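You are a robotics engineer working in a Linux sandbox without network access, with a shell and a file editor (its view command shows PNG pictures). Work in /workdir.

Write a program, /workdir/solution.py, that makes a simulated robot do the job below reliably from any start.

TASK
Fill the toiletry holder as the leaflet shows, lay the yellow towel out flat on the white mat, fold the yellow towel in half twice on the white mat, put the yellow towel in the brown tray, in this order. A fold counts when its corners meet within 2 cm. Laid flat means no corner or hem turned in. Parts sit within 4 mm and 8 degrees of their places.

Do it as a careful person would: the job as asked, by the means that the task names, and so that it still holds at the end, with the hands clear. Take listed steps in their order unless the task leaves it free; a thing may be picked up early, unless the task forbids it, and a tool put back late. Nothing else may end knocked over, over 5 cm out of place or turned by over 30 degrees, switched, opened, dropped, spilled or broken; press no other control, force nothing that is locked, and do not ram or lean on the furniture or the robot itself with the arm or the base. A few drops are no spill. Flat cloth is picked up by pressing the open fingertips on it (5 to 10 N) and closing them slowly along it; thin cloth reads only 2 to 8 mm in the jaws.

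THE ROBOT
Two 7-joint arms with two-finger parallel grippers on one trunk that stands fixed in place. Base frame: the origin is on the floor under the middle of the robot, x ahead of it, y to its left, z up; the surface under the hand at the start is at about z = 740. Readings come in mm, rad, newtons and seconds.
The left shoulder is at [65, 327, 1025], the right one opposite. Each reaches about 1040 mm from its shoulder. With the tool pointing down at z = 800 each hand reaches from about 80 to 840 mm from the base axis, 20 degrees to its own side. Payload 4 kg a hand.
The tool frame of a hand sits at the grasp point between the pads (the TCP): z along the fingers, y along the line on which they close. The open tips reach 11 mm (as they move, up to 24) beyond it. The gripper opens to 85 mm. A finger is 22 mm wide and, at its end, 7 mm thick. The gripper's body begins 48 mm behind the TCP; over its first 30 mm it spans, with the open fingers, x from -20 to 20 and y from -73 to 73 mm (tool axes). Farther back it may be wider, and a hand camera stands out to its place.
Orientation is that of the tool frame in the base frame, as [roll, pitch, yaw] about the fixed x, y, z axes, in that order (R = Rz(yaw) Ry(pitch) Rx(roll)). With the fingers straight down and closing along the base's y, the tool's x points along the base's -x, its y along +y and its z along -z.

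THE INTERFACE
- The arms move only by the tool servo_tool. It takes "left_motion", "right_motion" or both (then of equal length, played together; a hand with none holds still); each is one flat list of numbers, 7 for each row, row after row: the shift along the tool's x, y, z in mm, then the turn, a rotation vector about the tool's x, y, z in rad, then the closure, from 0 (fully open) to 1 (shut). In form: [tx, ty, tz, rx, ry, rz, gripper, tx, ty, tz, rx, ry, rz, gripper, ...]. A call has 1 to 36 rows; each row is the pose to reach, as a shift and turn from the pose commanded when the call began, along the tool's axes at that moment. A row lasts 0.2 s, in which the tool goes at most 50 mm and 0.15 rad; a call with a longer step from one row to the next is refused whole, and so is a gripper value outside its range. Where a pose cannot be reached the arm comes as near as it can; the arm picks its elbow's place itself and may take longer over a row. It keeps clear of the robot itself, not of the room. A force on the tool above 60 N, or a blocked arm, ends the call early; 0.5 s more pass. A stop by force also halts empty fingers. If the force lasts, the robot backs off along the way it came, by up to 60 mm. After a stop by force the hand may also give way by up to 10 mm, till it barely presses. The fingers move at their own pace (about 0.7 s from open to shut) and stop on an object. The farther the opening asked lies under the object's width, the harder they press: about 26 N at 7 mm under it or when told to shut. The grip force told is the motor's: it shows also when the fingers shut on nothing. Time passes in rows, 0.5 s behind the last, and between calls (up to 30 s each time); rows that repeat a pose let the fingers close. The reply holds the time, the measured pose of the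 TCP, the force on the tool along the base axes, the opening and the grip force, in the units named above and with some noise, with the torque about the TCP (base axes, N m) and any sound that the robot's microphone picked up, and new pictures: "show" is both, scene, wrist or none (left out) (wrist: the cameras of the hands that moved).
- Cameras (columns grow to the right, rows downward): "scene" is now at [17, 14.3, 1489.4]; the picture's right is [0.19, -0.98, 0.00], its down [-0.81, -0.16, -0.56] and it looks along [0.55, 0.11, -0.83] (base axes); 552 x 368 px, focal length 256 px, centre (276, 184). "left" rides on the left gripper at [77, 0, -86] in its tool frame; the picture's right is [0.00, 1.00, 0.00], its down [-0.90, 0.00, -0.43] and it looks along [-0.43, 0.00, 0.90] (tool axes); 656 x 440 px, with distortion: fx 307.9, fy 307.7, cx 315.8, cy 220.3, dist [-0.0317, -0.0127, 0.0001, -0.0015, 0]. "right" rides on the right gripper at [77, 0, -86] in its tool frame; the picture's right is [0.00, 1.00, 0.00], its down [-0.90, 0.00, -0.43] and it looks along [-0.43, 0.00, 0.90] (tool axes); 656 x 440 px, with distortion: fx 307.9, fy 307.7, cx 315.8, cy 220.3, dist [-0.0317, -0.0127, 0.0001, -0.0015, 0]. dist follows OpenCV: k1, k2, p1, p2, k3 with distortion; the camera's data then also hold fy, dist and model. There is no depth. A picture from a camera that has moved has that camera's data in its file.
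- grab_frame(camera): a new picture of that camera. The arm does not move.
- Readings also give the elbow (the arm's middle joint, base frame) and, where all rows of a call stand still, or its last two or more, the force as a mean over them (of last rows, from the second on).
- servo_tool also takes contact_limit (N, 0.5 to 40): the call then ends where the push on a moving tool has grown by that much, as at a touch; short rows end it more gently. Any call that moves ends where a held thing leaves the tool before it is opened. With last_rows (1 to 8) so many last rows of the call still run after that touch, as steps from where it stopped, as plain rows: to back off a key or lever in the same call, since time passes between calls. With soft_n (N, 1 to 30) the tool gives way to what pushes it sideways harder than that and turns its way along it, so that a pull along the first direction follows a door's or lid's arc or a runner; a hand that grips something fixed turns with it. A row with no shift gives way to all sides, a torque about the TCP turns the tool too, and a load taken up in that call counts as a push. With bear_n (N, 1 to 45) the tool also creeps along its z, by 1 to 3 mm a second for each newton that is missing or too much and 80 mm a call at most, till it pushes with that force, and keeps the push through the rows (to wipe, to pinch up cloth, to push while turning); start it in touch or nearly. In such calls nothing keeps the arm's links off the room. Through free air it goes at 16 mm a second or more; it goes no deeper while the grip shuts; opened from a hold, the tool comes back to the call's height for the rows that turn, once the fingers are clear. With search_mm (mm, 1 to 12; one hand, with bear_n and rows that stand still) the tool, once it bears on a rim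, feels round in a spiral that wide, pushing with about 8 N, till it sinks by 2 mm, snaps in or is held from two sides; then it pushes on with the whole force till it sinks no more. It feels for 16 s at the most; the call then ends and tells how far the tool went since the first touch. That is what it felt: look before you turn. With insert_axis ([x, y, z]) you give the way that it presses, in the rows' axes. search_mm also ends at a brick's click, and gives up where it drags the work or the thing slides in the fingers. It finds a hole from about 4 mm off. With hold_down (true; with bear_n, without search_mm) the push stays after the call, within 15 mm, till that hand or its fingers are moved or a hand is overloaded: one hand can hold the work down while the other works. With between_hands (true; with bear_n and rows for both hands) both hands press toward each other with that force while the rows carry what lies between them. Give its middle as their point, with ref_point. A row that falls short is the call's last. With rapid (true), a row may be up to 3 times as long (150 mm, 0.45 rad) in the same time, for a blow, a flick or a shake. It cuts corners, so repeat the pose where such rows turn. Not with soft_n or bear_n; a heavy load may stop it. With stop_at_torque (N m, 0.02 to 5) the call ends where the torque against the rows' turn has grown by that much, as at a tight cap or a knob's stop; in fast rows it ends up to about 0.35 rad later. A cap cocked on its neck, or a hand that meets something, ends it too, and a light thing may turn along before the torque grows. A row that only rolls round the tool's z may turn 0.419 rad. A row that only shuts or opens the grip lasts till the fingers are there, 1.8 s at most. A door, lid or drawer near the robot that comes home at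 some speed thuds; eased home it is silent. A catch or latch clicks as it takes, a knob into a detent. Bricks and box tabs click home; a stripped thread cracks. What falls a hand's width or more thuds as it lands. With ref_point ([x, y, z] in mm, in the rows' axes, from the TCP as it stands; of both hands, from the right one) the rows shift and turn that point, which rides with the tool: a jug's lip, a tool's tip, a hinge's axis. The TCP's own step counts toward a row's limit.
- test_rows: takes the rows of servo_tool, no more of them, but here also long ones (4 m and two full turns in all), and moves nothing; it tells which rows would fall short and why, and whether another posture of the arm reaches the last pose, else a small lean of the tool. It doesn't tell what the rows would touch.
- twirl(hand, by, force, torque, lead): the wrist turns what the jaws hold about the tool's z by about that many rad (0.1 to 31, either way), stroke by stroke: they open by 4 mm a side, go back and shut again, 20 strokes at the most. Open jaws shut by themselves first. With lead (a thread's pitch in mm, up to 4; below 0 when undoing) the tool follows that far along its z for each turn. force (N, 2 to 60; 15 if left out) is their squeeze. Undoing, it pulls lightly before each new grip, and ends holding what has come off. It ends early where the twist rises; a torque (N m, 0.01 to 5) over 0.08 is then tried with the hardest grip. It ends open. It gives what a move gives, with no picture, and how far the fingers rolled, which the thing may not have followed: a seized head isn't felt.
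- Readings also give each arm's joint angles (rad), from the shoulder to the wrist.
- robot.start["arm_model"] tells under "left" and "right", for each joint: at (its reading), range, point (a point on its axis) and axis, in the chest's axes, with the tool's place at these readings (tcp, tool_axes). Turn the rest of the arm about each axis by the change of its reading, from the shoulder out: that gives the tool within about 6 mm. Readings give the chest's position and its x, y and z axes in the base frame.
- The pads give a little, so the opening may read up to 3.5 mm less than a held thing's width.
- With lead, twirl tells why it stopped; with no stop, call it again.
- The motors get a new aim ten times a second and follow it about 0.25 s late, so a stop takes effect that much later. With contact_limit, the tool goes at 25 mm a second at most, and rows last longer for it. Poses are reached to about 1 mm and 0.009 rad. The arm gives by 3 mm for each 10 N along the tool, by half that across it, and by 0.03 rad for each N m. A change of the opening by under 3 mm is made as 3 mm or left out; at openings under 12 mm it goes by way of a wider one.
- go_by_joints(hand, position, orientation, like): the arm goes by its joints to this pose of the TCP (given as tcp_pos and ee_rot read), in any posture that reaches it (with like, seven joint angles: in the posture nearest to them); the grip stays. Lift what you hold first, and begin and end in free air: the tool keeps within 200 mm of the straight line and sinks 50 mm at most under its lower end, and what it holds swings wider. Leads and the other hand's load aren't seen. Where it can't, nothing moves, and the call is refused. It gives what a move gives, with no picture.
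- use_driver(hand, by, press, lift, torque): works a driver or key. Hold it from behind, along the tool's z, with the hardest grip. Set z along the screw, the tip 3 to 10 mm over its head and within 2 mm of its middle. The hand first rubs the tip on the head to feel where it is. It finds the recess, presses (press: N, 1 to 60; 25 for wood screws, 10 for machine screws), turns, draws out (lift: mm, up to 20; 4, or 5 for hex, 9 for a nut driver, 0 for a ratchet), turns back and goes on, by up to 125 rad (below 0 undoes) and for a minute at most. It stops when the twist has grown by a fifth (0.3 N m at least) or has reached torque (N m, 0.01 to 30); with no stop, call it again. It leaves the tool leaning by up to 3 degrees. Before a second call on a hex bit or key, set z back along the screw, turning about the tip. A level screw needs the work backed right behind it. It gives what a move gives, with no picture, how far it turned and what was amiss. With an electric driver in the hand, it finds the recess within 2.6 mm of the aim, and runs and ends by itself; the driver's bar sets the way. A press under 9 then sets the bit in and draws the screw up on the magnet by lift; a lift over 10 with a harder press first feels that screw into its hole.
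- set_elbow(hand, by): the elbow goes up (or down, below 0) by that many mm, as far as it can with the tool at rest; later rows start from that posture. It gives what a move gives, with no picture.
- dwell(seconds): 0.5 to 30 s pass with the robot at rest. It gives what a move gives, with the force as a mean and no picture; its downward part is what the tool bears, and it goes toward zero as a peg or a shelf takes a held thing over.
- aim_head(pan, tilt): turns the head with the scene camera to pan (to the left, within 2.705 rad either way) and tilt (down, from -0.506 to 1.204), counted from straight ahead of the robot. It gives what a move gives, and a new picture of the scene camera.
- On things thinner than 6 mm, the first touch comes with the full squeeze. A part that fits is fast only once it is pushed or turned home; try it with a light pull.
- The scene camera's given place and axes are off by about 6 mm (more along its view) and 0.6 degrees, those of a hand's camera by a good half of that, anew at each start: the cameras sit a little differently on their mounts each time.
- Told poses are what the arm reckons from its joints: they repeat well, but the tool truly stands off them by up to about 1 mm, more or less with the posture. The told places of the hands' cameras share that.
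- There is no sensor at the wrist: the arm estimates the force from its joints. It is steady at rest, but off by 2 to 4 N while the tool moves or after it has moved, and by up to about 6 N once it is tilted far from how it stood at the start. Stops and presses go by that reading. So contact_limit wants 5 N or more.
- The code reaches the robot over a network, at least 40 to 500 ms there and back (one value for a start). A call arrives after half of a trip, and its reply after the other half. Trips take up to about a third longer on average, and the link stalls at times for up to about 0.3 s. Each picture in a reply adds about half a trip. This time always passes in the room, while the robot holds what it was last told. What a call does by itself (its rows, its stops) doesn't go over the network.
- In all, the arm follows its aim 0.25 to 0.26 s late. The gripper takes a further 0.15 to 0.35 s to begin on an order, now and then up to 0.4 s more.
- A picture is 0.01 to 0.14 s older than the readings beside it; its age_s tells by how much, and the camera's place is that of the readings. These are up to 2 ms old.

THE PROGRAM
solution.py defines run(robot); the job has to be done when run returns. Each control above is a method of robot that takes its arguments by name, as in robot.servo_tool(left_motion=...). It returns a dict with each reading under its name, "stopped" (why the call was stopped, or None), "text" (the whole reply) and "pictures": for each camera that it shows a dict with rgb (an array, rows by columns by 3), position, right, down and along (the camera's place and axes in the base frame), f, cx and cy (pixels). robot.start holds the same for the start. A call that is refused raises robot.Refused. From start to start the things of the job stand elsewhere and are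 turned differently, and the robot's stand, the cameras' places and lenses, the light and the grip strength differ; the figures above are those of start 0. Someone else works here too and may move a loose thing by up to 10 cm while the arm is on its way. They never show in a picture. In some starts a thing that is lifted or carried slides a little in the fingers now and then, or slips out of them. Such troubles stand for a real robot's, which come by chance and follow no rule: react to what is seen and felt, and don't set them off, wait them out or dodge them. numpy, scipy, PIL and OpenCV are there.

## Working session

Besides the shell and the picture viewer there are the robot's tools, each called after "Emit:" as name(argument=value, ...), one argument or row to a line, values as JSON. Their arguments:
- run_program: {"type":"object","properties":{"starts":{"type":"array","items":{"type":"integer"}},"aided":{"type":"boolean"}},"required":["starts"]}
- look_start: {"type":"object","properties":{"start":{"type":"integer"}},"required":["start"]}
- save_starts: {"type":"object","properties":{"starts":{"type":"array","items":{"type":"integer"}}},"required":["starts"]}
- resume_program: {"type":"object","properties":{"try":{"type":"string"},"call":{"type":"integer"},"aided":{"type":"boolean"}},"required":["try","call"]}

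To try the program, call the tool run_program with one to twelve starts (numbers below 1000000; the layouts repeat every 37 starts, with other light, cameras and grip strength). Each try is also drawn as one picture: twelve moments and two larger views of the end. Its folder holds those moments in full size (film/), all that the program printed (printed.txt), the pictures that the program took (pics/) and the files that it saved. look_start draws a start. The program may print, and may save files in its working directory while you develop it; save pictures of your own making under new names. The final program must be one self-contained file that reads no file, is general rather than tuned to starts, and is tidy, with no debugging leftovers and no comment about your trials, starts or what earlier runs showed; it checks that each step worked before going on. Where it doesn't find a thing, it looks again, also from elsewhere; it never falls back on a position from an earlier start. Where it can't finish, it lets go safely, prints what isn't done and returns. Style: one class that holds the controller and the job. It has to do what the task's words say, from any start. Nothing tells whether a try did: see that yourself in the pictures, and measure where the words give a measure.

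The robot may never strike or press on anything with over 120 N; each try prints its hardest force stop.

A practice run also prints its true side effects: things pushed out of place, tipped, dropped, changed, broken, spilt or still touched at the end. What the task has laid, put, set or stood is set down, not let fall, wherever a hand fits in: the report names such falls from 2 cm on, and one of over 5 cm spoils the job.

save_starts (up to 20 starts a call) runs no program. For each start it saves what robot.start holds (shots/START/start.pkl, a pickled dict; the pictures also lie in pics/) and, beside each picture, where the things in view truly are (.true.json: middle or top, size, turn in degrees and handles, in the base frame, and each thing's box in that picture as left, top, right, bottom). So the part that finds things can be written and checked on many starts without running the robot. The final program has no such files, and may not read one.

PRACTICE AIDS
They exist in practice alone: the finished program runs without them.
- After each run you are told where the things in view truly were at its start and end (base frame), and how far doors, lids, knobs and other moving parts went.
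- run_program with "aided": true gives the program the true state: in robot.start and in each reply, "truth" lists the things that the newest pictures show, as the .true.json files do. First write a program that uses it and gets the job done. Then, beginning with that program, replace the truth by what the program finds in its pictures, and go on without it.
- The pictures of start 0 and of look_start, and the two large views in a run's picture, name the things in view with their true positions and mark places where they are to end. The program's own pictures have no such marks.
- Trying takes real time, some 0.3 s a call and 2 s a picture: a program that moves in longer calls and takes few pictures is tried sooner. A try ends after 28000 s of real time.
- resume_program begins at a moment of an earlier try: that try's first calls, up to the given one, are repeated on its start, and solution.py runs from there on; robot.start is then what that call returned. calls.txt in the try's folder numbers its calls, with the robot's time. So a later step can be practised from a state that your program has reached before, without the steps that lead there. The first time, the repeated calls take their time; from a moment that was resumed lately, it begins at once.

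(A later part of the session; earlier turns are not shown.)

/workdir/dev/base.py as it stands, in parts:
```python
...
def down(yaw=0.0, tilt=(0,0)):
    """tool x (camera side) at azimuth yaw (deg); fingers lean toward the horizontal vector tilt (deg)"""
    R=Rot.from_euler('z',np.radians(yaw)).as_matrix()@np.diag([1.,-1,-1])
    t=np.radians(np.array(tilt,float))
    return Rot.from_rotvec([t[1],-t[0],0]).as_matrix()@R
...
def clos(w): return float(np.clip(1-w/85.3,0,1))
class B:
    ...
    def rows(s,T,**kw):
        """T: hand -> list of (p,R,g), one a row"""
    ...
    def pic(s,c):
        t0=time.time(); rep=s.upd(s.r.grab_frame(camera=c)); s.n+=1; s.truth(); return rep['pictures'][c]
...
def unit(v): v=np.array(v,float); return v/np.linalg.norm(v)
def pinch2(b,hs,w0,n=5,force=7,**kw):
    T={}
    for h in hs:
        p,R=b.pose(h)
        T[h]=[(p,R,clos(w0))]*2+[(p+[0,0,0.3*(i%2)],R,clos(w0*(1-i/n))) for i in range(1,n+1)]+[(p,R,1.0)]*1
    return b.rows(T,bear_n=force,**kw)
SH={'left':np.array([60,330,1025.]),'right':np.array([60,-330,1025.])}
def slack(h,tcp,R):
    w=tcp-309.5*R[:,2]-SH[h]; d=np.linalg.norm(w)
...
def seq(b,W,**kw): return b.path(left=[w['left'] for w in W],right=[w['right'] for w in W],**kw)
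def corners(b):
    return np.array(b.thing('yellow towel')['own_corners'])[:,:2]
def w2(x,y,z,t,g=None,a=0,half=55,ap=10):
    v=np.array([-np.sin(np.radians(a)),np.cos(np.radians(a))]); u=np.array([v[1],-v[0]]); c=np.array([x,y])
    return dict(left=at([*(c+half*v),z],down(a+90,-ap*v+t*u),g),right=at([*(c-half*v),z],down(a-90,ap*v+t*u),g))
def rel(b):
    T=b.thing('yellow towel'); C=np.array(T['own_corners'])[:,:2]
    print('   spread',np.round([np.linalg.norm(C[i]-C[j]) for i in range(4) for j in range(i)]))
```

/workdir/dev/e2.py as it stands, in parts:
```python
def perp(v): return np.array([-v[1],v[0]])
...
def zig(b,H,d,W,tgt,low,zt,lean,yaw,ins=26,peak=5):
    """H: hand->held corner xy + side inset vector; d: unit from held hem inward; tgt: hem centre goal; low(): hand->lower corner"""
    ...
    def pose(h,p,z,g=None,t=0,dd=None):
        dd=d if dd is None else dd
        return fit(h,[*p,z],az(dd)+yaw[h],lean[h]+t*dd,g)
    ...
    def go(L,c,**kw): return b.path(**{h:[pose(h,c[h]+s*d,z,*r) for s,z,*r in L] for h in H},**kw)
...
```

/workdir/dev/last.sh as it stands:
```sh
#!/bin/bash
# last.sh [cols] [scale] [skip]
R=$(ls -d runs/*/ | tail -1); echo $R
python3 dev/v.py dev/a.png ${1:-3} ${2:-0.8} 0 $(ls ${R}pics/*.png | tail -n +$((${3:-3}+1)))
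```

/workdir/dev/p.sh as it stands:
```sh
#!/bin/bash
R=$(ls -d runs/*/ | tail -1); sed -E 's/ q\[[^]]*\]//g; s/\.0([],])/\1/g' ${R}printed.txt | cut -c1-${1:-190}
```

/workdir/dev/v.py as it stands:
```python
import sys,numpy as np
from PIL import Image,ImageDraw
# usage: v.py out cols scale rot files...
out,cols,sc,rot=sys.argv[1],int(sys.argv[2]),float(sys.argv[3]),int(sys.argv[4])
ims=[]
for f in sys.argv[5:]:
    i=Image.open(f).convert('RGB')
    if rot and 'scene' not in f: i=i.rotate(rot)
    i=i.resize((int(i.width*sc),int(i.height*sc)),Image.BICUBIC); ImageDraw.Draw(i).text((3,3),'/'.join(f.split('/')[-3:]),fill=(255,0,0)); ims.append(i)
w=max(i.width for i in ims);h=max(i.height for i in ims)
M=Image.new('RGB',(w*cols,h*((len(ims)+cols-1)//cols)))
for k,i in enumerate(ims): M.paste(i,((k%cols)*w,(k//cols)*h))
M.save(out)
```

Emit:
resume_program(
  try="runs/021_start0",
  call=31,
  aided=true,
)

```text
start 0: the program ran to its end; ended at 146 s after 18 calls; force stops 0; side effects: none; picture: runs/023_start0/film.png
truly, at the start (base frame, mm): toiletry holder middle [435.0, 549.0, 754.0], turned -17.0 degrees; orange hair wash bottle middle [586.0, 602.0, 783.0], turned -42.0 degrees; green hair balm bottle middle [634.0, 525.0, 783.0], turned -119.0 degrees; blue shower gel bottle middle [673.0, 648.0, 783.0], turned 15.0 degrees; purple hand cream bottle middle [402.0, 429.0, 783.0], turned 156.0 degrees; red bath foam bottle middle [633.0, 399.0, 783.0], turned 165.0 degrees; pink soap bar middle [487.0, 404.0, 762.0], turned -100.0 degrees; yellow towel middle [440.0, -202.0, 752.0], its own corners [[359.0, -99.0, 743.0], [433.0, -375.0, 745.0], [514.0, -292.0, 743.0], [450.0, -35.0, 761.0]], 46% lying open; white mat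 top [530.0, 150.0, 742.0], turned -90.0 degrees; brown tray top [666.0, -171.0, 745.0], turned -71.0 degrees; brown tray middle [666.0, -171.0, 752.0], turned -71.0 degrees
truly, at the end (base frame, mm): toiletry holder middle [435.0, 549.0, 754.0], turned -17.0 degrees; orange hair wash bottle middle [586.0, 602.0, 783.0], turned -42.0 degrees; green hair balm bottle middle [634.0, 525.0, 783.0], turned -119.0 degrees; blue shower gel bottle middle [673.0, 648.0, 783.0], turned 15.0 degrees; purple hand cream bottle middle [402.0, 429.0, 783.0], turned 156.0 degrees; red bath foam bottle middle [633.0, 399.0, 783.0], turned 165.0 degrees; pink soap bar middle [487.0, 404.0, 762.0], turned -100.0 degrees; yellow towel middle [524.0, 38.0, 750.0], its own corners [[375.0, -33.0, 745.0], [377.0, -26.0, 751.0], [657.0, -38.0, 750.0], [661.0, -36.0, 743.0]], 51% lying open; white mat top [530.0, 150.0, 742.0], turned -90.0 degrees; brown tray top [666.0, -171.0, 745.0], turned -71.0 degrees; brown tray middle [666.0, -171.0, 752.0], turned -71.0 degrees; toiletry leaflet middle [912.0, 329.0, 873.0], turned -74.0 degrees
 p[392.6, 36.0, 768.8] q[0.7, 0.7, -0.2, 2.1, 1.0, 0.4, -1.7] F[0.0, -1.8, 3.4] w40.3 gf0.9 | r p[656.4, 28.9, 769.4] q[0.5, 1.1, -0.3, 1.1, 0.6, 0.9, -1.0] F[0.9, 0.5, 1.3] w40.0 gf0.6 None 112.0 2.0
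6 rows l p[394.3, 35.0, 769.5] q[0.7, 0.7, -0.2, 2.0, 1.0, 0.4, -1.7] F[0.7, -0.2, 9.6] w4.3 gf25.5 | r p[659.8, 30.5, 770.6] q[0.5, 1.1, -0.3, 1.1, 0.6, 0.9, -1.0] F[-0.8, 0.0, 9.6] w5.5 gf4.2 None 127.2 49.1
7    TOWEL [533.0, 137.0, 746.0] [[381.0, 284.0, 745.0], [383.0, 23.0, 745.0], [675.0, 18.0, 744.0], [675.0, 277.0, 749.0]] 0.95 759.0
## gather [-15.  13.  15. -14.]
8 rows l p[390.2, -29.9, 1031.3] q[0.6, 0.4, -0.6, 1.5, 0.5, 1.2, -1.2] F[-0.9, -0.7, 1.6] w4.1 gf26.2 | r p[653.8, -40.8, 1027.1] q[0.3, 0.8, -0.4, 0.9, 0.5, 1.4, -0.7] F[0.2, 0.7, -1.4] w5.5 gf4.5 None 131.6 16.1
9    TOWEL [524.0, -36.0, 898.0] [[371.0, -24.0, 759.0], [380.0, -38.0, 993.0], [668.0, -51.0, 990.0], [659.0, -30.0, 755.0]] 0.11 1020.0
10 rows l p[395.5, 114.7, 905.5] q[0.3, 0.3, -0.5, 2.1, 0.6, 0.7, -1.1] F[0.5, -0.9, 1.5] w4.1 gf26.0 | r p[658.5, 105.5, 904.3] q[0.6, 1.1, -0.4, 0.7, 0.5, 1.3, -0.9] F[1.0, 0.5, -0.3] w5.5 gf3.9 None 135.2 13.3
11    TOWEL [530.0, 74.0, 797.0] [[371.0, -22.0, 745.0], [386.0, 107.0, 867.0], [674.0, 96.0, 869.0], [663.0, -36.0, 743.0]] 0.54 894.0
12    TOWEL [530.0, 74.0, 797.0] [[371.0, -22.0, 745.0], [386.0, 107.0, 867.0], [674.0, 96.0, 869.0], [663.0, -36.0, 743.0]] 0.54 894.0
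13 rows l p[384.0, 20.2, 774.0] q[0.7, 0.7, -0.2, 2.0, 0.9, 0.4, -1.7] F[2.6, -0.4, 2.5] w4.1 gf26.0 | r p[649.8, 7.0, 775.0] q[0.4, 1.0, -0.3, 1.2, 0.6, 0.8, -1.0] F[-0.3, -0.4, 1.2] w5.5 gf4.0 None 139.7 17.0
14    TOWEL [524.0, 43.0, 750.0] [[372.0, -23.0, 745.0], [376.0, 8.0, 748.0], [663.0, -7.0, 748.0], [663.0, -29.0, 745.0]] 0.49 772.0
15 rows l p[384.3, -0.4, 769.1] q[0.8, 0.7, -0.2, 2.0, 0.9, 0.5, -1.7] F[1.8, 1.7, 4.6] w46.1 gf0.0 | r p[649.4, -12.2, 769.7] q[0.4, 1.0, -0.3, 1.2, 0.6, 0.8, -1.0] F[0.5, 2.9, 3.3] w46.7 gf1.3 None 143.2 16.0
16    TOWEL [524.0, 39.0, 750.0] [[375.0, -34.0, 743.0], [377.0, -28.0, 746.0], [660.0, -35.0, 747.0], [663.0, -32.0, 743.0]] 0.51 769.0
17 rows l p[383.6, 3.1, 922.7] q[0.6, 0.4, -0.5, 1.8, 0.6, 0.8, -1.3] F[1.8, -1.6, 0.1] w45.5 gf0.1 | r p[648.0, -10.8, 921.3] q[0.4, 0.8, -0.4, 1.1, 0.5, 1.1, -0.8] F[1.3, -0.4, -3.1] w46.4 gf0.1 None 145.3 5.4
18    TOWEL [524.0, 38.0, 750.0] [[375.0, -33.0, 745.0], [377.0, -26.0, 751.0], [657.0, -38.0, 750.0], [661.0, -36.0, 743.0]] 0.51 772.0
   spread [  7. 282. 280. 286. 284.   4.]
```

```bash
cd /workdir; dev/p.sh | grep -E "##|TOWEL|>|gf[12]" | head -12 ; dev/last.sh 3 0.8 3
```

```text
3    TOWEL [532, 148, 745] [[382, 299, 745], [380, 11, 745], [670, 2, 745], [674, 291, 750]] 1.0 750.0
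6 rows l p[394.3, 35, 769.5] F[0.7, -0.2, 9.6] w4.3 gf25.5 | r p[659.8, 30.5, 770.6] F[-0.8, 0, 9.6] w5.5 gf4.2 None 127.2 49.1
7    TOWEL [533, 137, 746] [[381, 284, 745], [383, 23, 745], [675, 18, 744], [675, 277, 749]] 0.95 759.0
## gather [-15.  13.  15. -14.]
8 rows l p[390.2, -29.9, 1031.3] F[-0.9, -0.7, 1.6] w4.1 gf26.2 | r p[653.8, -40.8, 1027.1] F[0.2, 0.7, -1.4] w5.5 gf4.5 None 131.6 16.1
9    TOWEL [524, -36, 898] [[371, -24, 759], [380, -38, 993], [668, -51, 990], [659, -30, 755]] 0.11 1020.0
10 rows l p[395.5, 114.7, 905.5] F[0.5, -0.9, 1.5] w4.1 gf26.0 | r p[658.5, 105.5, 904.3] F[1, 0.5, -0.3] w5.5 gf3.9 None 135.2 13.3
11    TOWEL [530, 74, 797] [[371, -22, 745], [386, 107, 867], [674, 96, 869], [663, -36, 743]] 0.54 894.0
12    TOWEL [530, 74, 797] [[371, -22, 745], [386, 107, 867], [674, 96, 869], [663, -36, 743]] 0.54 894.0
13 rows l p[384, 20.2, 774] F[2.6, -0.4, 2.5] w4.1 gf26.0 | r p[649.8, 7, 775] F[-0.3, -0.4, 1.2] w5.5 gf4.0 None 139.7 17.0
14    TOWEL [524, 43, 750] [[372, -23, 745], [376, 8, 748], [663, -7, 748], [663, -29, 745]] 0.49 772.0
15 rows l p[384.3, -0.4, 769.1] F[1.8, 1.7, 4.6] w46.1 gf0.0 | r p[649.4, -12.2, 769.7] F[0.5, 2.9, 3.3] w46.7 gf1.3 None 143.2 16.0
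runs/023_start0/
```

View /workdir/dev/a.png

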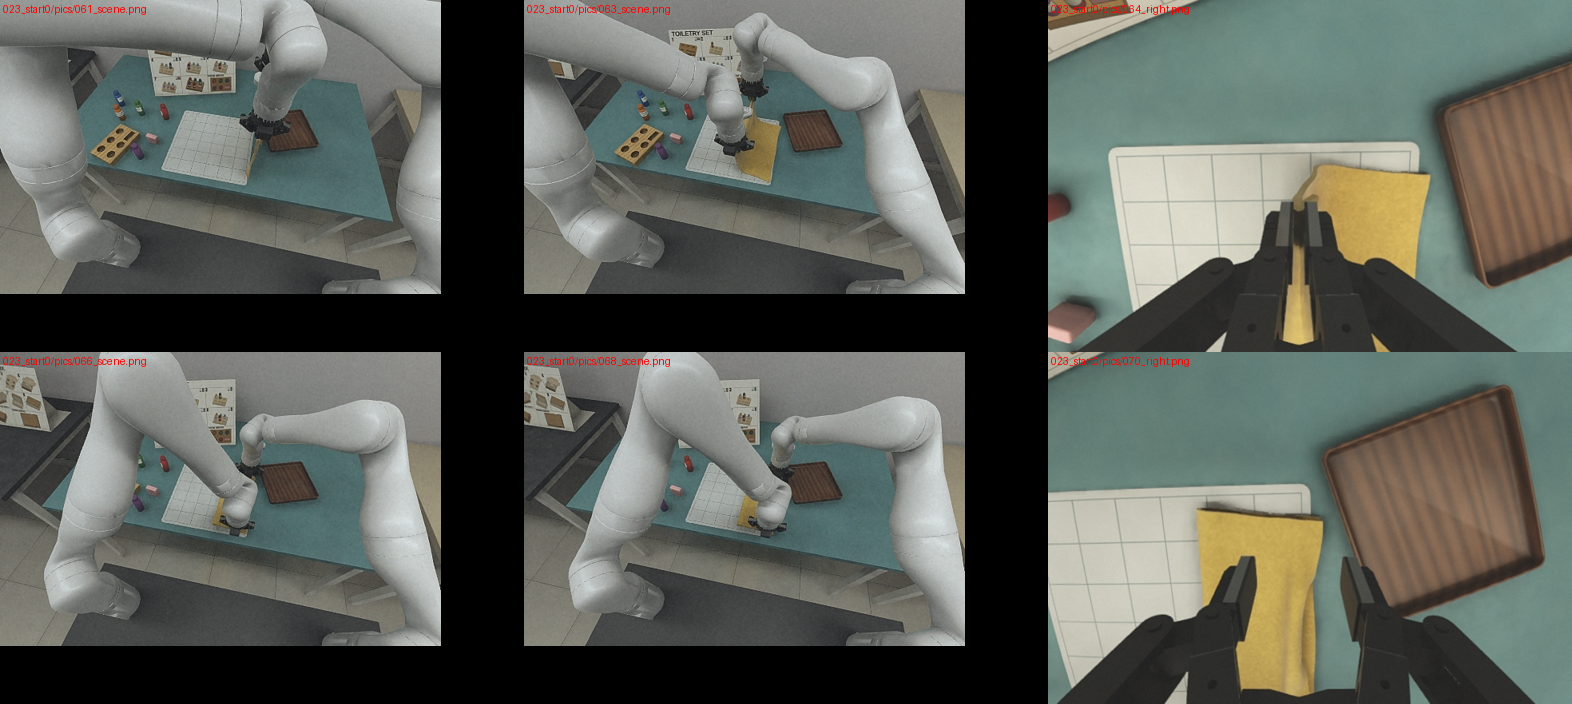

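```bash
cd /workdir; python3 - <<'E'
s=open('dev/base.py').read()
a=s.index('def pinch2'); b=s.index('SH={')
s=s[:a]+'''def pinch2(b,hs,w0,n=5,force=7,**kw):
    T={}
    ws=np.linspace(w0,13,int((w0-13)/3.6)+1)[1:]
    for h in hs:
        p,R=b.pose(h)
        T[h]=[(p,R,clos(w0))]*3+[(p+[0,0,0.3*((i+1)%2)],R,clos(w)) for i,w in enumerate(ws)]+[(p,R,1.0)]*2
    return b.rows(T,bear_n=force,**kw)
'''+s[b:]
open('dev/base.py','w').write(s)
E
cat >> dev/e2.py <<'E'
def zig2(b,W=60,ins=38):
    b.pic('scene'); C=corners(b)
    d=unit(C[2]+C[3]-C[0]-C[1]); v=perp(d); N=(C[0]+C[1])/2
    b.go(left=([440,200,900],down(90)),right=([440,-50,900],down(-90)))
    zig(b,dict(left=(N+143*v,-14*v),right=(N,14*v)),d,W,np.array([420,50.]),lambda h:(corners(b)[2]+corners(b)[3])/2+(143*v if h=='left' else 0),749,dict(left=-12*v,right=12*v),dict(left=90,right=-90),ins=ins,peak=8)
E
cat dev/base.py dev/e2.py > solution.py; cat >> solution.py <<'E'
def run(robot):
    b=B(robot)
    b.go(left=([400,250,950],down(0)),right=([600,-100,950],down(0)))
    zig2(b)
E
```

```text
(no output)
```

Emit:
resume_program(
  try="runs/023_start0",
  call=49,
  aided=true,
)

```text
start 0: the program ran to its end; ended at 177 s after 17 calls; force stops 0; side effects: none; picture: runs/024_start0/film.png
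truly, at the start (base frame, mm): toiletry holder middle [435.0, 549.0, 754.0], turned -17.0 degrees; orange hair wash bottle middle [586.0, 602.0, 783.0], turned -42.0 degrees; green hair balm bottle middle [634.0, 525.0, 783.0], turned -119.0 degrees; blue shower gel bottle middle [673.0, 648.0, 783.0], turned 15.0 degrees; purple hand cream bottle middle [402.0, 429.0, 783.0], turned 156.0 degrees; red bath foam bottle middle [633.0, 399.0, 783.0], turned 165.0 degrees; pink soap bar middle [487.0, 404.0, 762.0], turned -100.0 degrees; yellow towel middle [440.0, -202.0, 752.0], its own corners [[359.0, -99.0, 743.0], [433.0, -375.0, 745.0], [514.0, -292.0, 743.0], [450.0, -35.0, 761.0]], 46% lying open; white mat top [530.0, 150.0, 742.0], turned -90.0 degrees; brown tray top [666.0, -171.0, 745.0], turned -71.0 degrees; brown tray middle [666.0, -171.0, 752.0], turned -71.0 degrees
truly, at the end (base frame, mm): toiletry holder middle [435.0, 549.0, 754.0], turned -17.0 degrees; orange hair wash bottle middle [586.0, 602.0, 783.0], turned -42.0 degrees; green hair balm bottle middle [634.0, 525.0, 783.0], turned -119.0 degrees; blue shower gel bottle middle [673.0, 648.0, 783.0], turned 15.0 degrees; purple hand cream bottle middle [402.0, 429.0, 783.0], turned 156.0 degrees; red bath foam bottle middle [633.0, 399.0, 783.0], turned 165.0 degrees; pink soap bar middle [487.0, 404.0, 762.0], turned -100.0 degrees; yellow towel middle [478.0, 67.0, 758.0], its own corners [[456.0, -1.0, 757.0], [423.0, 10.0, 760.0], [422.0, -10.0, 745.0], [403.0, 0.0, 749.0]], 27% lying open; white mat top [530.0, 150.0, 742.0], turned -90.0 degrees; brown tray top [666.0, -171.0, 745.0], turned -71.0 degrees; brown tray middle [666.0, -171.0, 752.0], turned -71.0 degrees
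, 104.0, 770.9] q[0.2, 0.7, -0.3, 2.0, -0.1, 0.4, -1.9] F[-2.5, 0.7, 0.4] w60.0 gf0.1 | r p[414.1, -22.1, 771.2] q[0.4, 0.7, -0.2, 1.9, -0.0, 0.4, -2.2] F[-0.3, 0.8, -0.3] w60.0 gf0.0 None 153.6 2.4
5 rows l p[418.3, 102.6, 771.0] q[0.2, 0.7, -0.3, 2.0, -0.1, 0.4, -1.9] F[-2.2, -1.6, 9.0] w10.7 gf23.4 | r p[415.1, -19.2, 771.3] q[0.4, 0.7, -0.2, 1.9, -0.1, 0.4, -2.2] F[-1.4, 0.3, 9.5] w8.4 gf14.9 None 158.7 24.6
6    TOWEL [509.0, 39.0, 750.0] [[406.0, -29.0, 743.0], [404.0, -23.0, 744.0], [638.0, -36.0, 750.0], [642.0, -33.0, 743.0]] 0.44 772.0
## gather [ 31.  27. -19. -19.]
7 rows l p[388.0, 113.6, 1012.9] q[0.2, 0.2, -0.3, 1.8, -0.1, 1.1, -2.0] F[1.0, -0.3, 0.4] w8.7 gf25.7 | r p[382.1, -11.4, 1011.6] q[0.5, 0.3, -0.2, 1.7, -0.1, 1.1, -2.3] F[0.9, 0.1, -1.1] w8.1 gf13.8 None 162.9 15.3
8    TOWEL [392.0, 59.0, 896.0] [[385.0, -23.0, 969.0], [373.0, -12.0, 974.0], [398.0, -2.0, 760.0], [382.0, 5.0, 753.0]] 0.09 1007.0
9 rows l p[531.3, 109.0, 887.0] q[0.2, 0.6, -0.3, 1.6, -0.1, 0.9, -1.9] F[-1.0, -0.6, 0.4] w8.7 gf25.9 | r p[528.8, -15.9, 887.4] q[0.4, 0.7, -0.2, 1.4, -0.1, 0.9, -2.1] F[0.7, -0.8, -0.1] w8.1 gf13.5 None 166.4 10.9
10    TOWEL [505.0, 51.0, 797.0] [[532.0, -27.0, 845.0], [520.0, -16.0, 850.0], [405.0, 0.0, 745.0], [388.0, 13.0, 749.0]] 0.26 882.0
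11    TOWEL [505.0, 51.0, 797.0] [[532.0, -27.0, 845.0], [520.0, -17.0, 850.0], [405.0, 0.0, 745.0], [388.0, 13.0, 749.0]] 0.26 882.0
12 rows l p[464.9, 138.6, 780.6] q[0.1, 0.7, -0.3, 1.9, -0.1, 0.5, -1.8] F[0.1, -1.7, 0.9] w8.7 gf25.8 | r p[460.5, 14.2, 781.9] q[0.5, 0.8, -0.2, 1.7, -0.1, 0.6, -2.1] F[-1.0, -0.3, 2.7] w8.1 gf13.7 None 171.1 15.7
13    TOWEL [486.0, 68.0, 756.0] [[469.0, -2.0, 751.0], [448.0, 10.0, 753.0], [431.0, -9.0, 745.0], [411.0, 1.0, 750.0]] 0.25 784.0
14 rows l p[434.5, 137.3, 767.8] q[0.1, 0.7, -0.3, 2.0, -0.1, 0.4, -1.8] F[1.2, -0.3, 0.3] w66.1 gf0.8 | r p[430.6, 14.9, 772.3] q[0.5, 0.8, -0.2, 1.8, -0.1, 0.5, -2.2] F[1.5, 0.5, -0.1] w66.4 gf0.5 None 174.5 15.4
15    TOWEL [480.0, 68.0, 757.0] [[461.0, 0.0, 755.0], [432.0, 11.0, 759.0], [423.0, -9.0, 745.0], [404.0, 1.0, 749.0]] 0.26 785.0
16 rows l p[437.0, 139.4, 923.2] q[0.1, 0.4, -0.3, 1.8, -0.1, 0.9, -1.8] F[-0.5, -1.1, -0.5] w65.5 gf0.1 | r p[435.6, 14.7, 923.3] q[0.5, 0.5, -0.2, 1.6, -0.1, 0.9, -2.2] F[0.7, -0.7, -1.3] w66.1 gf0.1 None 176.8 4.7
17    TOWEL [478.0, 67.0, 758.0] [[456.0, -1.0, 757.0], [423.0, 10.0, 760.0], [422.0, -10.0, 745.0], [403.0, 0.0, 749.0]] 0.27 785.0
   spread [35. 35. 20. 53. 22. 21.]
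```

```bash
cd /workdir; dev/p.sh | grep -E "##|TOWEL|>|gf[12]" | head -8 ; dev/last.sh 3 0.8 3
```

```text
2    TOWEL [524, 38, 750] [[375, -33, 745], [377, -26, 751], [657, -38, 750], [661, -36, 743]] 0.51 772.0
5 rows l p[418.3, 102.6, 771] F[-2.2, -1.6, 9] w10.7 gf23.4 | r p[415.1, -19.2, 771.3] F[-1.4, 0.3, 9.5] w8.4 gf14.9 None 158.7 24.6
6    TOWEL [509, 39, 750] [[406, -29, 743], [404, -23, 744], [638, -36, 750], [642, -33, 743]] 0.44 772.0
## gather [ 31.  27. -19. -19.]
7 rows l p[388, 113.6, 1012.9] F[1, -0.3, 0.4] w8.7 gf25.7 | r p[382.1, -11.4, 1011.6] F[0.9, 0.1, -1.1] w8.1 gf13.8 None 162.9 15.3
8    TOWEL [392, 59, 896] [[385, -23, 969], [373, -12, 974], [398, -2, 760], [382, 5, 753]] 0.09 1007.0
9 rows l p[531.3, 109, 887] F[-1, -0.6, 0.4] w8.7 gf25.9 | r p[528.8, -15.9, 887.4] F[0.7, -0.8, -0.1] w8.1 gf13.5 None 166.4 10.9
10    TOWEL [505, 51, 797] [[532, -27, 845], [520, -16, 850], [405, 0, 745], [388, 13, 749]] 0.26 882.0
runs/024_start0/
```

View /workdir/dev/a.png

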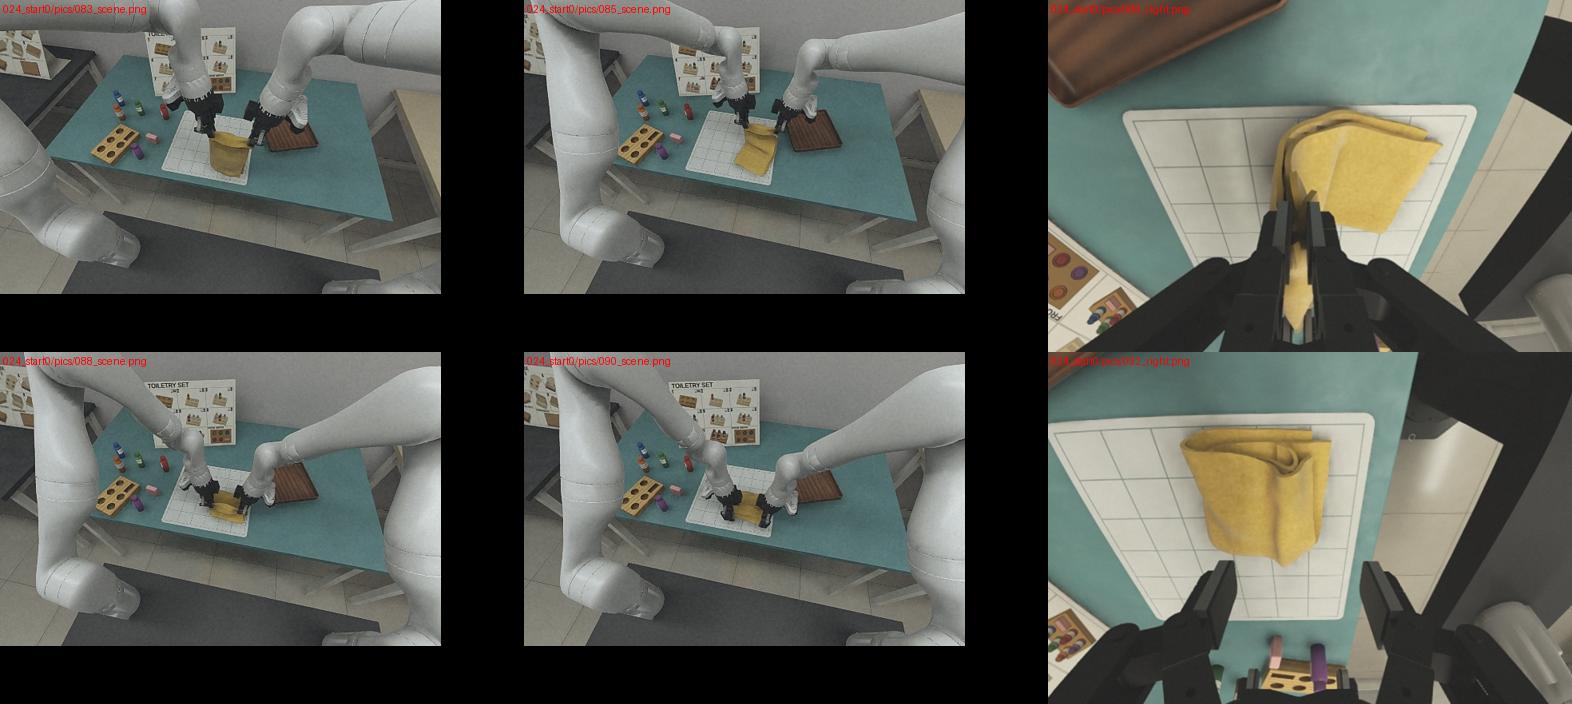

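```bash
cd /workdir; cat > dev/e3.py <<'E'
def gather(b,hs,w0,w1,force):
    T={}
    ws=np.linspace(w0,max(w1,13),int((w0-max(w1,13))/3.6)+1)[1:]
    for h in hs:
        p,R=b.pose(h)
        T[h]=[(p,R,clos(w0))]*3+[(p+[0,0,0.3*((i+1)%2)],R,clos(w)) for i,w in enumerate(ws)]+[(p+[0,0,0.3*(i%2)],R,clos(w1)) for i in range(3)]
    return b.rows(T,bear_n=force)
def fold2(b,W,w1,off,drag,lean,half=52,ov=73,ap=13,force=10):
    b.pic('scene')
    C=corners(b)
    N=(C[0]+C[1])/2; F=(C[2]+C[3])/2; u=unit(F-N); a=np.degrees(np.arctan2(u[1],u[0])); v=np.array([-u[1],u[0]])
    M=(N+F)/2-ov*v+off*u
    seq(b,[w2(*M,830,0,clos(W),a,half,ap),w2(*M,744,0,clos(W),a,half,ap)],hold=1)
    gather(b,['left','right'],W,w1,force)
    b.pic('scene'); g=(corners(b)-C)@u
    print('## A,D',g[0].round(),-g[3].round(),'B,C',g[1].round(),-g[2].round())
    x0=490; y=M[1]
    w=lambda x,z,t,g=None:w2(x,y,z,t,g,0,half,ap)
    seq(b,[w(M[0],890,0)],step=30,hold=2)
    b.pic('scene')
    seq(b,[w(x0+125+drag,880,lean)],step=30,hold=2)
    b.pic('scene')
    seq(b,[w(x0+115+drag,850,lean),w(x0+90,830,lean),w(x0+60,805,lean*.6+12),w(x0+25,775,35),w(x0,760,30)],step=20,hold=0)
    seq(b,[w(x0,760,30,clos(40))]*2+[w(x0-30,770,25,clos(40)),w(x0-30,810,15,clos(50)),w(x0-10,880,0,clos(50))],hold=0)
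    b.go(left=([500,400,1000],down(90)),right=([560,M[1]+60,900],down(-90)))
    b.pic('right'); rel(b)
E
cat dev/base.py dev/e3.py > solution.py; cat >> solution.py <<'E'
def run(robot):
    b=B(robot)
    fold2(b,84,17,-1,30,55)
E
grep -n grab runs/022_start0/calls.txt | tail -5
```

```text
37:37 116.7 s grab_frame
41:41 128.6 s grab_frame
44:44 136.9 s grab_frame
46:46 140.1 s grab_frame
50:50 150.5 s grab_frame
```

Emit:
resume_program(
  try="runs/022_start0",
  call=41,
  aided=true,
)

```text
start 0: the program ran to its end; ended at 154 s after 12 calls; force stops 0; side effects: none; picture: runs/025_start0/film.png
truly, at the start (base frame, mm): toiletry holder middle [435.0, 549.0, 754.0], turned -17.0 degrees; orange hair wash bottle middle [586.0, 602.0, 783.0], turned -42.0 degrees; green hair balm bottle middle [634.0, 525.0, 783.0], turned -119.0 degrees; blue shower gel bottle middle [673.0, 648.0, 783.0], turned 15.0 degrees; purple hand cream bottle middle [402.0, 429.0, 783.0], turned 156.0 degrees; red bath foam bottle middle [633.0, 399.0, 783.0], turned 165.0 degrees; pink soap bar middle [487.0, 404.0, 762.0], turned -100.0 degrees; yellow towel middle [440.0, -202.0, 752.0], its own corners [[359.0, -99.0, 743.0], [433.0, -375.0, 745.0], [514.0, -292.0, 743.0], [450.0, -35.0, 761.0]], 46% lying open; white mat top [530.0, 150.0, 742.0], turned -90.0 degrees; brown tray top [666.0, -171.0, 745.0], turned -71.0 degrees; brown tray middle [666.0, -171.0, 752.0], turned -71.0 degrees
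truly, at the end (base frame, mm): toiletry holder middle [435.0, 549.0, 754.0], turned -17.0 degrees; orange hair wash bottle middle [586.0, 602.0, 783.0], turned -42.0 degrees; green hair balm bottle middle [634.0, 525.0, 783.0], turned -119.0 degrees; blue shower gel bottle middle [673.0, 648.0, 783.0], turned 15.0 degrees; purple hand cream bottle middle [402.0, 429.0, 783.0], turned 156.0 degrees; red bath foam bottle middle [633.0, 399.0, 783.0], turned 165.0 degrees; pink soap bar middle [487.0, 404.0, 762.0], turned -100.0 degrees; yellow towel middle [539.0, 92.0, 753.0], its own corners [[596.0, 169.0, 745.0], [612.0, 157.0, 745.0], [643.0, 123.0, 745.0], [616.0, 146.0, 761.0]], 31% lying open; white mat top [530.0, 150.0, 742.0], turned -90.0 degrees; brown tray top [666.0, -171.0, 745.0], turned -71.0 degrees; brown tray middle [666.0, -171.0, 752.0], turned -71.0 degrees; toiletry leaflet middle [912.0, 329.0, 873.0], turned -74.0 degrees
1    TOWEL [536.0, 99.0, 748.0] [[386.0, 174.0, 751.0], [387.0, 166.0, 745.0], [679.0, 165.0, 745.0], [679.0, 155.0, 756.0]] 0.53 760.0
2 rows l p[531.1, 149.3, 767.1] q[0.1, 0.8, -0.2, 1.7, -0.1, 0.6, -1.7] F[-1.0, -0.4, 1.3] w83.5 gf0.1 | r p[527.5, 34.6, 767.4] q[0.4, 0.9, -0.2, 1.4, -0.0, 0.7, -2.1] F[0.3, -0.7, -0.6] w84.1 gf0.8 None 131.8 4.0
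3 rows l p[532.2, 148.0, 772.3] q[0.1, 0.8, -0.2, 1.7, -0.1, 0.6, -1.7] F[-0.4, -1.9, 9.9] w17.7 gf4.7 | r p[530.2, 37.5, 771.0] q[0.4, 0.9, -0.2, 1.5, -0.0, 0.7, -2.1] F[1.0, 0.0, 9.8] w17.7 gf2.9 None 138.4 36.3
4    TOWEL [537.0, 99.0, 750.0] [[424.0, 175.0, 751.0], [423.0, 167.0, 745.0], [654.0, 160.0, 745.0], [651.0, 150.0, 757.0]] 0.41 782.0
## A,D 38.0 28.0 B,C 36.0 25.0
5 rows l p[528.2, 150.9, 907.9] q[0.1, 0.6, -0.2, 1.6, -0.1, 0.9, -1.8] F[-0.3, -1.6, 0.3] w16.8 gf0.9 | r p[528.2, 34.4, 904.7] q[0.5, 0.7, -0.2, 1.3, -0.1, 1.0, -2.1] F[-0.7, 0.9, -1.9] w17.7 gf1.8 None 141.0 9.9
6    TOWEL [529.0, 101.0, 838.0] [[514.0, 178.0, 780.0], [523.0, 165.0, 773.0], [534.0, 166.0, 753.0], [560.0, 163.0, 775.0]] 0.12 913.0
7 rows l p[626.6, 148.4, 892.7] q[0.4, 0.6, 0.1, 2.2, -0.1, -0.7, -1.8] F[1.1, -3.0, 0.6] w16.5 gf0.3 | r p[625.7, 35.1, 893.1] q[1.3, 0.9, 0.9, 1.9, 0.1, -0.3, -2.7] F[2.6, 0.1, 0.0] w16.8 gf0.9 None 144.2 10.6
8    TOWEL [651.0, 95.0, 832.0] [[641.0, 175.0, 767.0], [650.0, 163.0, 760.0], [637.0, 132.0, 745.0], [685.0, 152.0, 775.0]] 0.12 902.0
9 rows l p[477.9, 149.5, 780.1] q[0.4, 0.7, -0.0, 2.4, -0.0, -0.5, -1.9] F[0.8, -1.8, 1.3] w16.5 gf0.3 | r p[477.5, 34.3, 781.2] q[1.1, 0.8, 0.4, 2.0, 0.1, -0.1, -2.6] F[0.9, 0.6, -0.1] w17.1 gf1.3 None 148.0 13.4
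10 rows l p[480.2, 150.0, 903.2] q[-0.0, 0.5, -0.4, 1.8, -0.0, 0.8, -1.9] F[-0.1, 0.0, 0.4] w49.6 gf0.1 | r p[479.8, 34.7, 903.4] q[0.4, 0.6, -0.3, 1.5, -0.0, 0.9, -2.2] F[0.7, 0.4, -0.7] w49.9 gf0.0 None 150.8 5.3
11 rows l p[500.5, 400.3, 999.7] q[-0.4, 0.4, -0.3, 1.5, 0.1, 1.2, -1.5] F[0.2, 0.9, 1.6] w49.6 gf0.1 | r p[560.1, 152.0, 899.0] q[0.7, 1.1, -0.1, 0.4, 0.1, 1.6, -2.4] F[0.3, -0.2, -0.7] w49.9 gf0.1 None 153.2 2.0
12    TOWEL [539.0, 92.0, 753.0] [[596.0, 169.0, 745.0], [612.0, 157.0, 745.0], [643.0, 123.0, 745.0], [616.0, 146.0, 761.0]] 0.31 772.0
   spread [20. 66. 46. 30. 12. 35.]
```

```bash
cd /workdir; dev/p.sh | grep -E "##|TOWEL|>|gf[1-9]" | head -5 ; dev/last.sh 3 0.8 3
```

```text
1    TOWEL [536, 99, 748] [[386, 174, 751], [387, 166, 745], [679, 165, 745], [679, 155, 756]] 0.53 760.0
3 rows l p[532.2, 148, 772.3] F[-0.4, -1.9, 9.9] w17.7 gf4.7 | r p[530.2, 37.5, 771] F[1, 0, 9.8] w17.7 gf2.9 None 138.4 36.3
4    TOWEL [537, 99, 750] [[424, 175, 751], [423, 167, 745], [654, 160, 745], [651, 150, 757]] 0.41 782.0
## A,D 38.0 28.0 B,C 36.0 25.0
5 rows l p[528.2, 150.9, 907.9] F[-0.3, -1.6, 0.3] w16.8 gf0.9 | r p[528.2, 34.4, 904.7] F[-0.7, 0.9, -1.9] w17.7 gf1.8 None 141.0 9.9
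runs/025_start0/
```

View /workdir/dev/a.png

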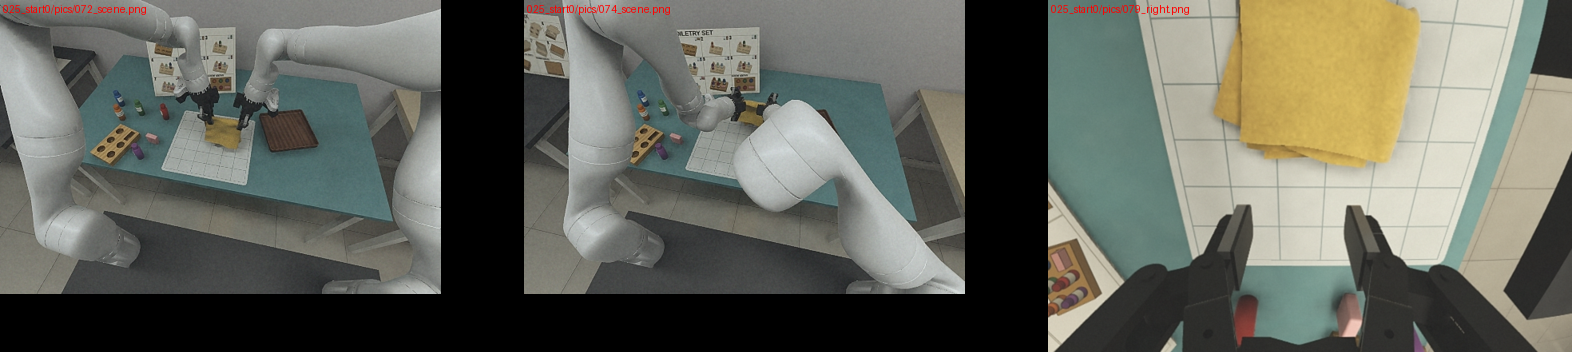

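```bash
cd /workdir; cat > dev/e4.py <<'E'
def perp(v): return np.array([-v[1],v[0]])
def az(v): return np.degrees(np.arctan2(v[1],v[0]))
def valley(b,W,out,lean,w1=0):
    b.pic('scene'); C=corners(b)
    d=unit(C[2]+C[3]-C[0]-C[1]); v=perp(d); a=az(d); N=(C[0]+C[1])/2-72*v
    w=lambda s,z,t,g=None:w2(*(N+s*d),z,t,g,a,54,12)
    s0=W/2-out
    seq(b,[w(s0,800,lean,clos(W)),w(s0,748,lean)],hold=1)
    gather(b,['left','right'],W,w1,7)
    b.pic('scene'); b.pic('left')
    seq(b,[w(s0+5,775,lean),w(80,820,5),w(150,868,0)],step=20,hold=1)
    b.pic('scene'); b.pic('left')
    D=corners(b); L=((D[2]+D[3])/2-N)@d
    seq(b,[w(220,825,0),w(L-35,780,-5),w(L-25,765,-10)],step=20,hold=1)
    b.pic('scene'); b.pic('left')
    seq(b,[w(L-25,765,-10,clos(50))]*3+[w(L-25,800,-10),w(L-25,840,0)],hold=1)
    b.pic('left'); rel(b)
E
cat dev/base.py dev/e3.py dev/e4.py > solution.py; cat >> solution.py <<'E'
def run(robot):
    b=B(robot)
    valley(b,38,3,9)
E
```

```text
(no output)
```

Emit:
resume_program(
  try="runs/022_start0",
  call=41,
  aided=true,
)

```text
start 0: the program ran to its end; ended at 152 s after 13 calls; force stops 0; side effects: none; picture: runs/026_start0/film.png
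truly, at the start (base frame, mm): toiletry holder middle [435.0, 549.0, 754.0], turned -17.0 degrees; orange hair wash bottle middle [586.0, 602.0, 783.0], turned -42.0 degrees; green hair balm bottle middle [634.0, 525.0, 783.0], turned -119.0 degrees; blue shower gel bottle middle [673.0, 648.0, 783.0], turned 15.0 degrees; purple hand cream bottle middle [402.0, 429.0, 783.0], turned 156.0 degrees; red bath foam bottle middle [633.0, 399.0, 783.0], turned 165.0 degrees; pink soap bar middle [487.0, 404.0, 762.0], turned -100.0 degrees; yellow towel middle [440.0, -202.0, 752.0], its own corners [[359.0, -99.0, 743.0], [433.0, -375.0, 745.0], [514.0, -292.0, 743.0], [450.0, -35.0, 761.0]], 46% lying open; white mat top [530.0, 150.0, 742.0], turned -90.0 degrees; brown tray top [666.0, -171.0, 745.0], turned -71.0 degrees; brown tray middle [666.0, -171.0, 752.0], turned -71.0 degrees
truly, at the end (base frame, mm): toiletry holder middle [435.0, 549.0, 754.0], turned -17.0 degrees; orange hair wash bottle middle [586.0, 602.0, 783.0], turned -42.0 degrees; green hair balm bottle middle [634.0, 525.0, 783.0], turned -119.0 degrees; blue shower gel bottle middle [673.0, 648.0, 783.0], turned 15.0 degrees; purple hand cream bottle middle [402.0, 429.0, 783.0], turned 156.0 degrees; red bath foam bottle middle [633.0, 399.0, 783.0], turned 165.0 degrees; pink soap bar middle [487.0, 404.0, 762.0], turned -100.0 degrees; yellow towel middle [599.0, 92.0, 754.0], its own corners [[683.0, 158.0, 753.0], [666.0, 152.0, 768.0], [666.0, 163.0, 745.0], [666.0, 153.0, 751.0]], 27% lying open; white mat top [530.0, 150.0, 742.0], turned -90.0 degrees; brown tray top [666.0, -171.0, 745.0], turned -71.0 degrees; brown tray middle [666.0, -171.0, 752.0], turned -71.0 degrees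; toiletry leaflet middle [912.0, 329.0, 873.0], turned -74.0 degrees
1    TOWEL [536.0, 99.0, 748.0] [[386.0, 174.0, 751.0], [387.0, 166.0, 745.0], [679.0, 165.0, 745.0], [679.0, 155.0, 756.0]] 0.53 760.0
2 rows l p[397.6, 157.5, 770.8] q[0.2, 0.6, -0.2, 2.3, -0.1, 0.0, -1.8] F[-0.7, -0.6, 1.6] w37.1 gf0.5 | r p[394.7, 37.6, 770.4] q[0.8, 0.7, -0.1, 2.0, 0.1, 0.2, -2.5] F[0.7, 0.4, 0.5] w40.0 gf0.1 None 132.0 4.1
3 rows l p[401.0, 155.6, 770.4] q[0.2, 0.6, -0.2, 2.3, -0.1, 0.0, -1.8] F[0.1, -2.4, 7.9] w10.4 gf25.3 | r p[397.3, 41.1, 770.1] q[0.8, 0.7, -0.1, 2.0, 0.1, 0.2, -2.5] F[1.1, 0.9, 6.9] w6.4 gf8.9 None 140.4 41.0
4    TOWEL [526.0, 99.0, 748.0] [[406.0, 167.0, 768.0], [404.0, 164.0, 745.0], [668.0, 165.0, 745.0], [668.0, 154.0, 756.0]] 0.51 768.0
5    TOWEL [526.0, 99.0, 748.0] [[406.0, 167.0, 768.0], [404.0, 164.0, 745.0], [668.0, 165.0, 745.0], [668.0, 154.0, 756.0]] 0.51 768.0
6 rows l p[534.2, 151.3, 886.0] q[0.0, 0.6, -0.3, 1.6, -0.1, 0.9, -1.8] F[-0.8, -4.9, -0.1] w10.4 gf25.2 | r p[530.4, 34.8, 885.3] q[0.4, 0.8, -0.2, 1.3, -0.0, 1.0, -2.2] F[0.9, 3.4, 0.0] w4.3 gf25.7 None 144.4 16.7
7    TOWEL [561.0, 97.0, 781.0] [[539.0, 162.0, 883.0], [532.0, 160.0, 860.0], [665.0, 166.0, 745.0], [665.0, 155.0, 756.0]] 0.3 883.0
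8    TOWEL [561.0, 97.0, 781.0] [[539.0, 162.0, 883.0], [532.0, 160.0, 860.0], [665.0, 166.0, 745.0], [665.0, 155.0, 756.0]] 0.3 883.0
9 rows l p[644.3, 146.7, 788.9] q[0.1, 1.1, -0.2, 1.0, -0.1, 1.3, -1.7] F[-0.7, -5.1, 0.1] w10.4 gf25.3 | r p[639.4, 30.2, 788.5] q[0.4, 1.2, -0.2, 0.6, -0.1, 1.3, -2.0] F[0.4, 5.0, 0.3] w4.3 gf25.5 None 148.0 15.2
10    TOWEL [597.0, 95.0, 755.0] [[648.0, 158.0, 785.0], [637.0, 156.0, 765.0], [665.0, 166.0, 745.0], [665.0, 155.0, 755.0]] 0.26 785.0
11    TOWEL [597.0, 95.0, 755.0] [[648.0, 158.0, 785.0], [637.0, 156.0, 765.0], [665.0, 166.0, 745.0], [665.0, 155.0, 755.0]] 0.26 785.0
12 rows l p[639.4, 153.1, 864.3] q[0.1, 0.8, -0.2, 1.2, -0.1, 1.1, -1.7] F[0.8, -0.7, 0.2] w50.5 gf0.1 | r p[636.3, 27.8, 863.6] q[0.4, 1.0, -0.2, 0.9, -0.0, 1.2, -2.1] F[0.3, -1.2, -1.7] w49.9 gf0.0 None 151.8 10.3
13    TOWEL [599.0, 92.0, 754.0] [[683.0, 158.0, 753.0], [666.0, 152.0, 768.0], [666.0, 163.0, 745.0], [666.0, 153.0, 751.0]] 0.27 776.0
   spread [18. 18. 11. 18.  1. 10.]
```

```bash
cd /workdir; python3 dev/v.py dev/a.png 2 1.0 0 $(ls $(ls -d runs/*/ | tail -1)pics/*left.png)
```

```text
(no output)
```

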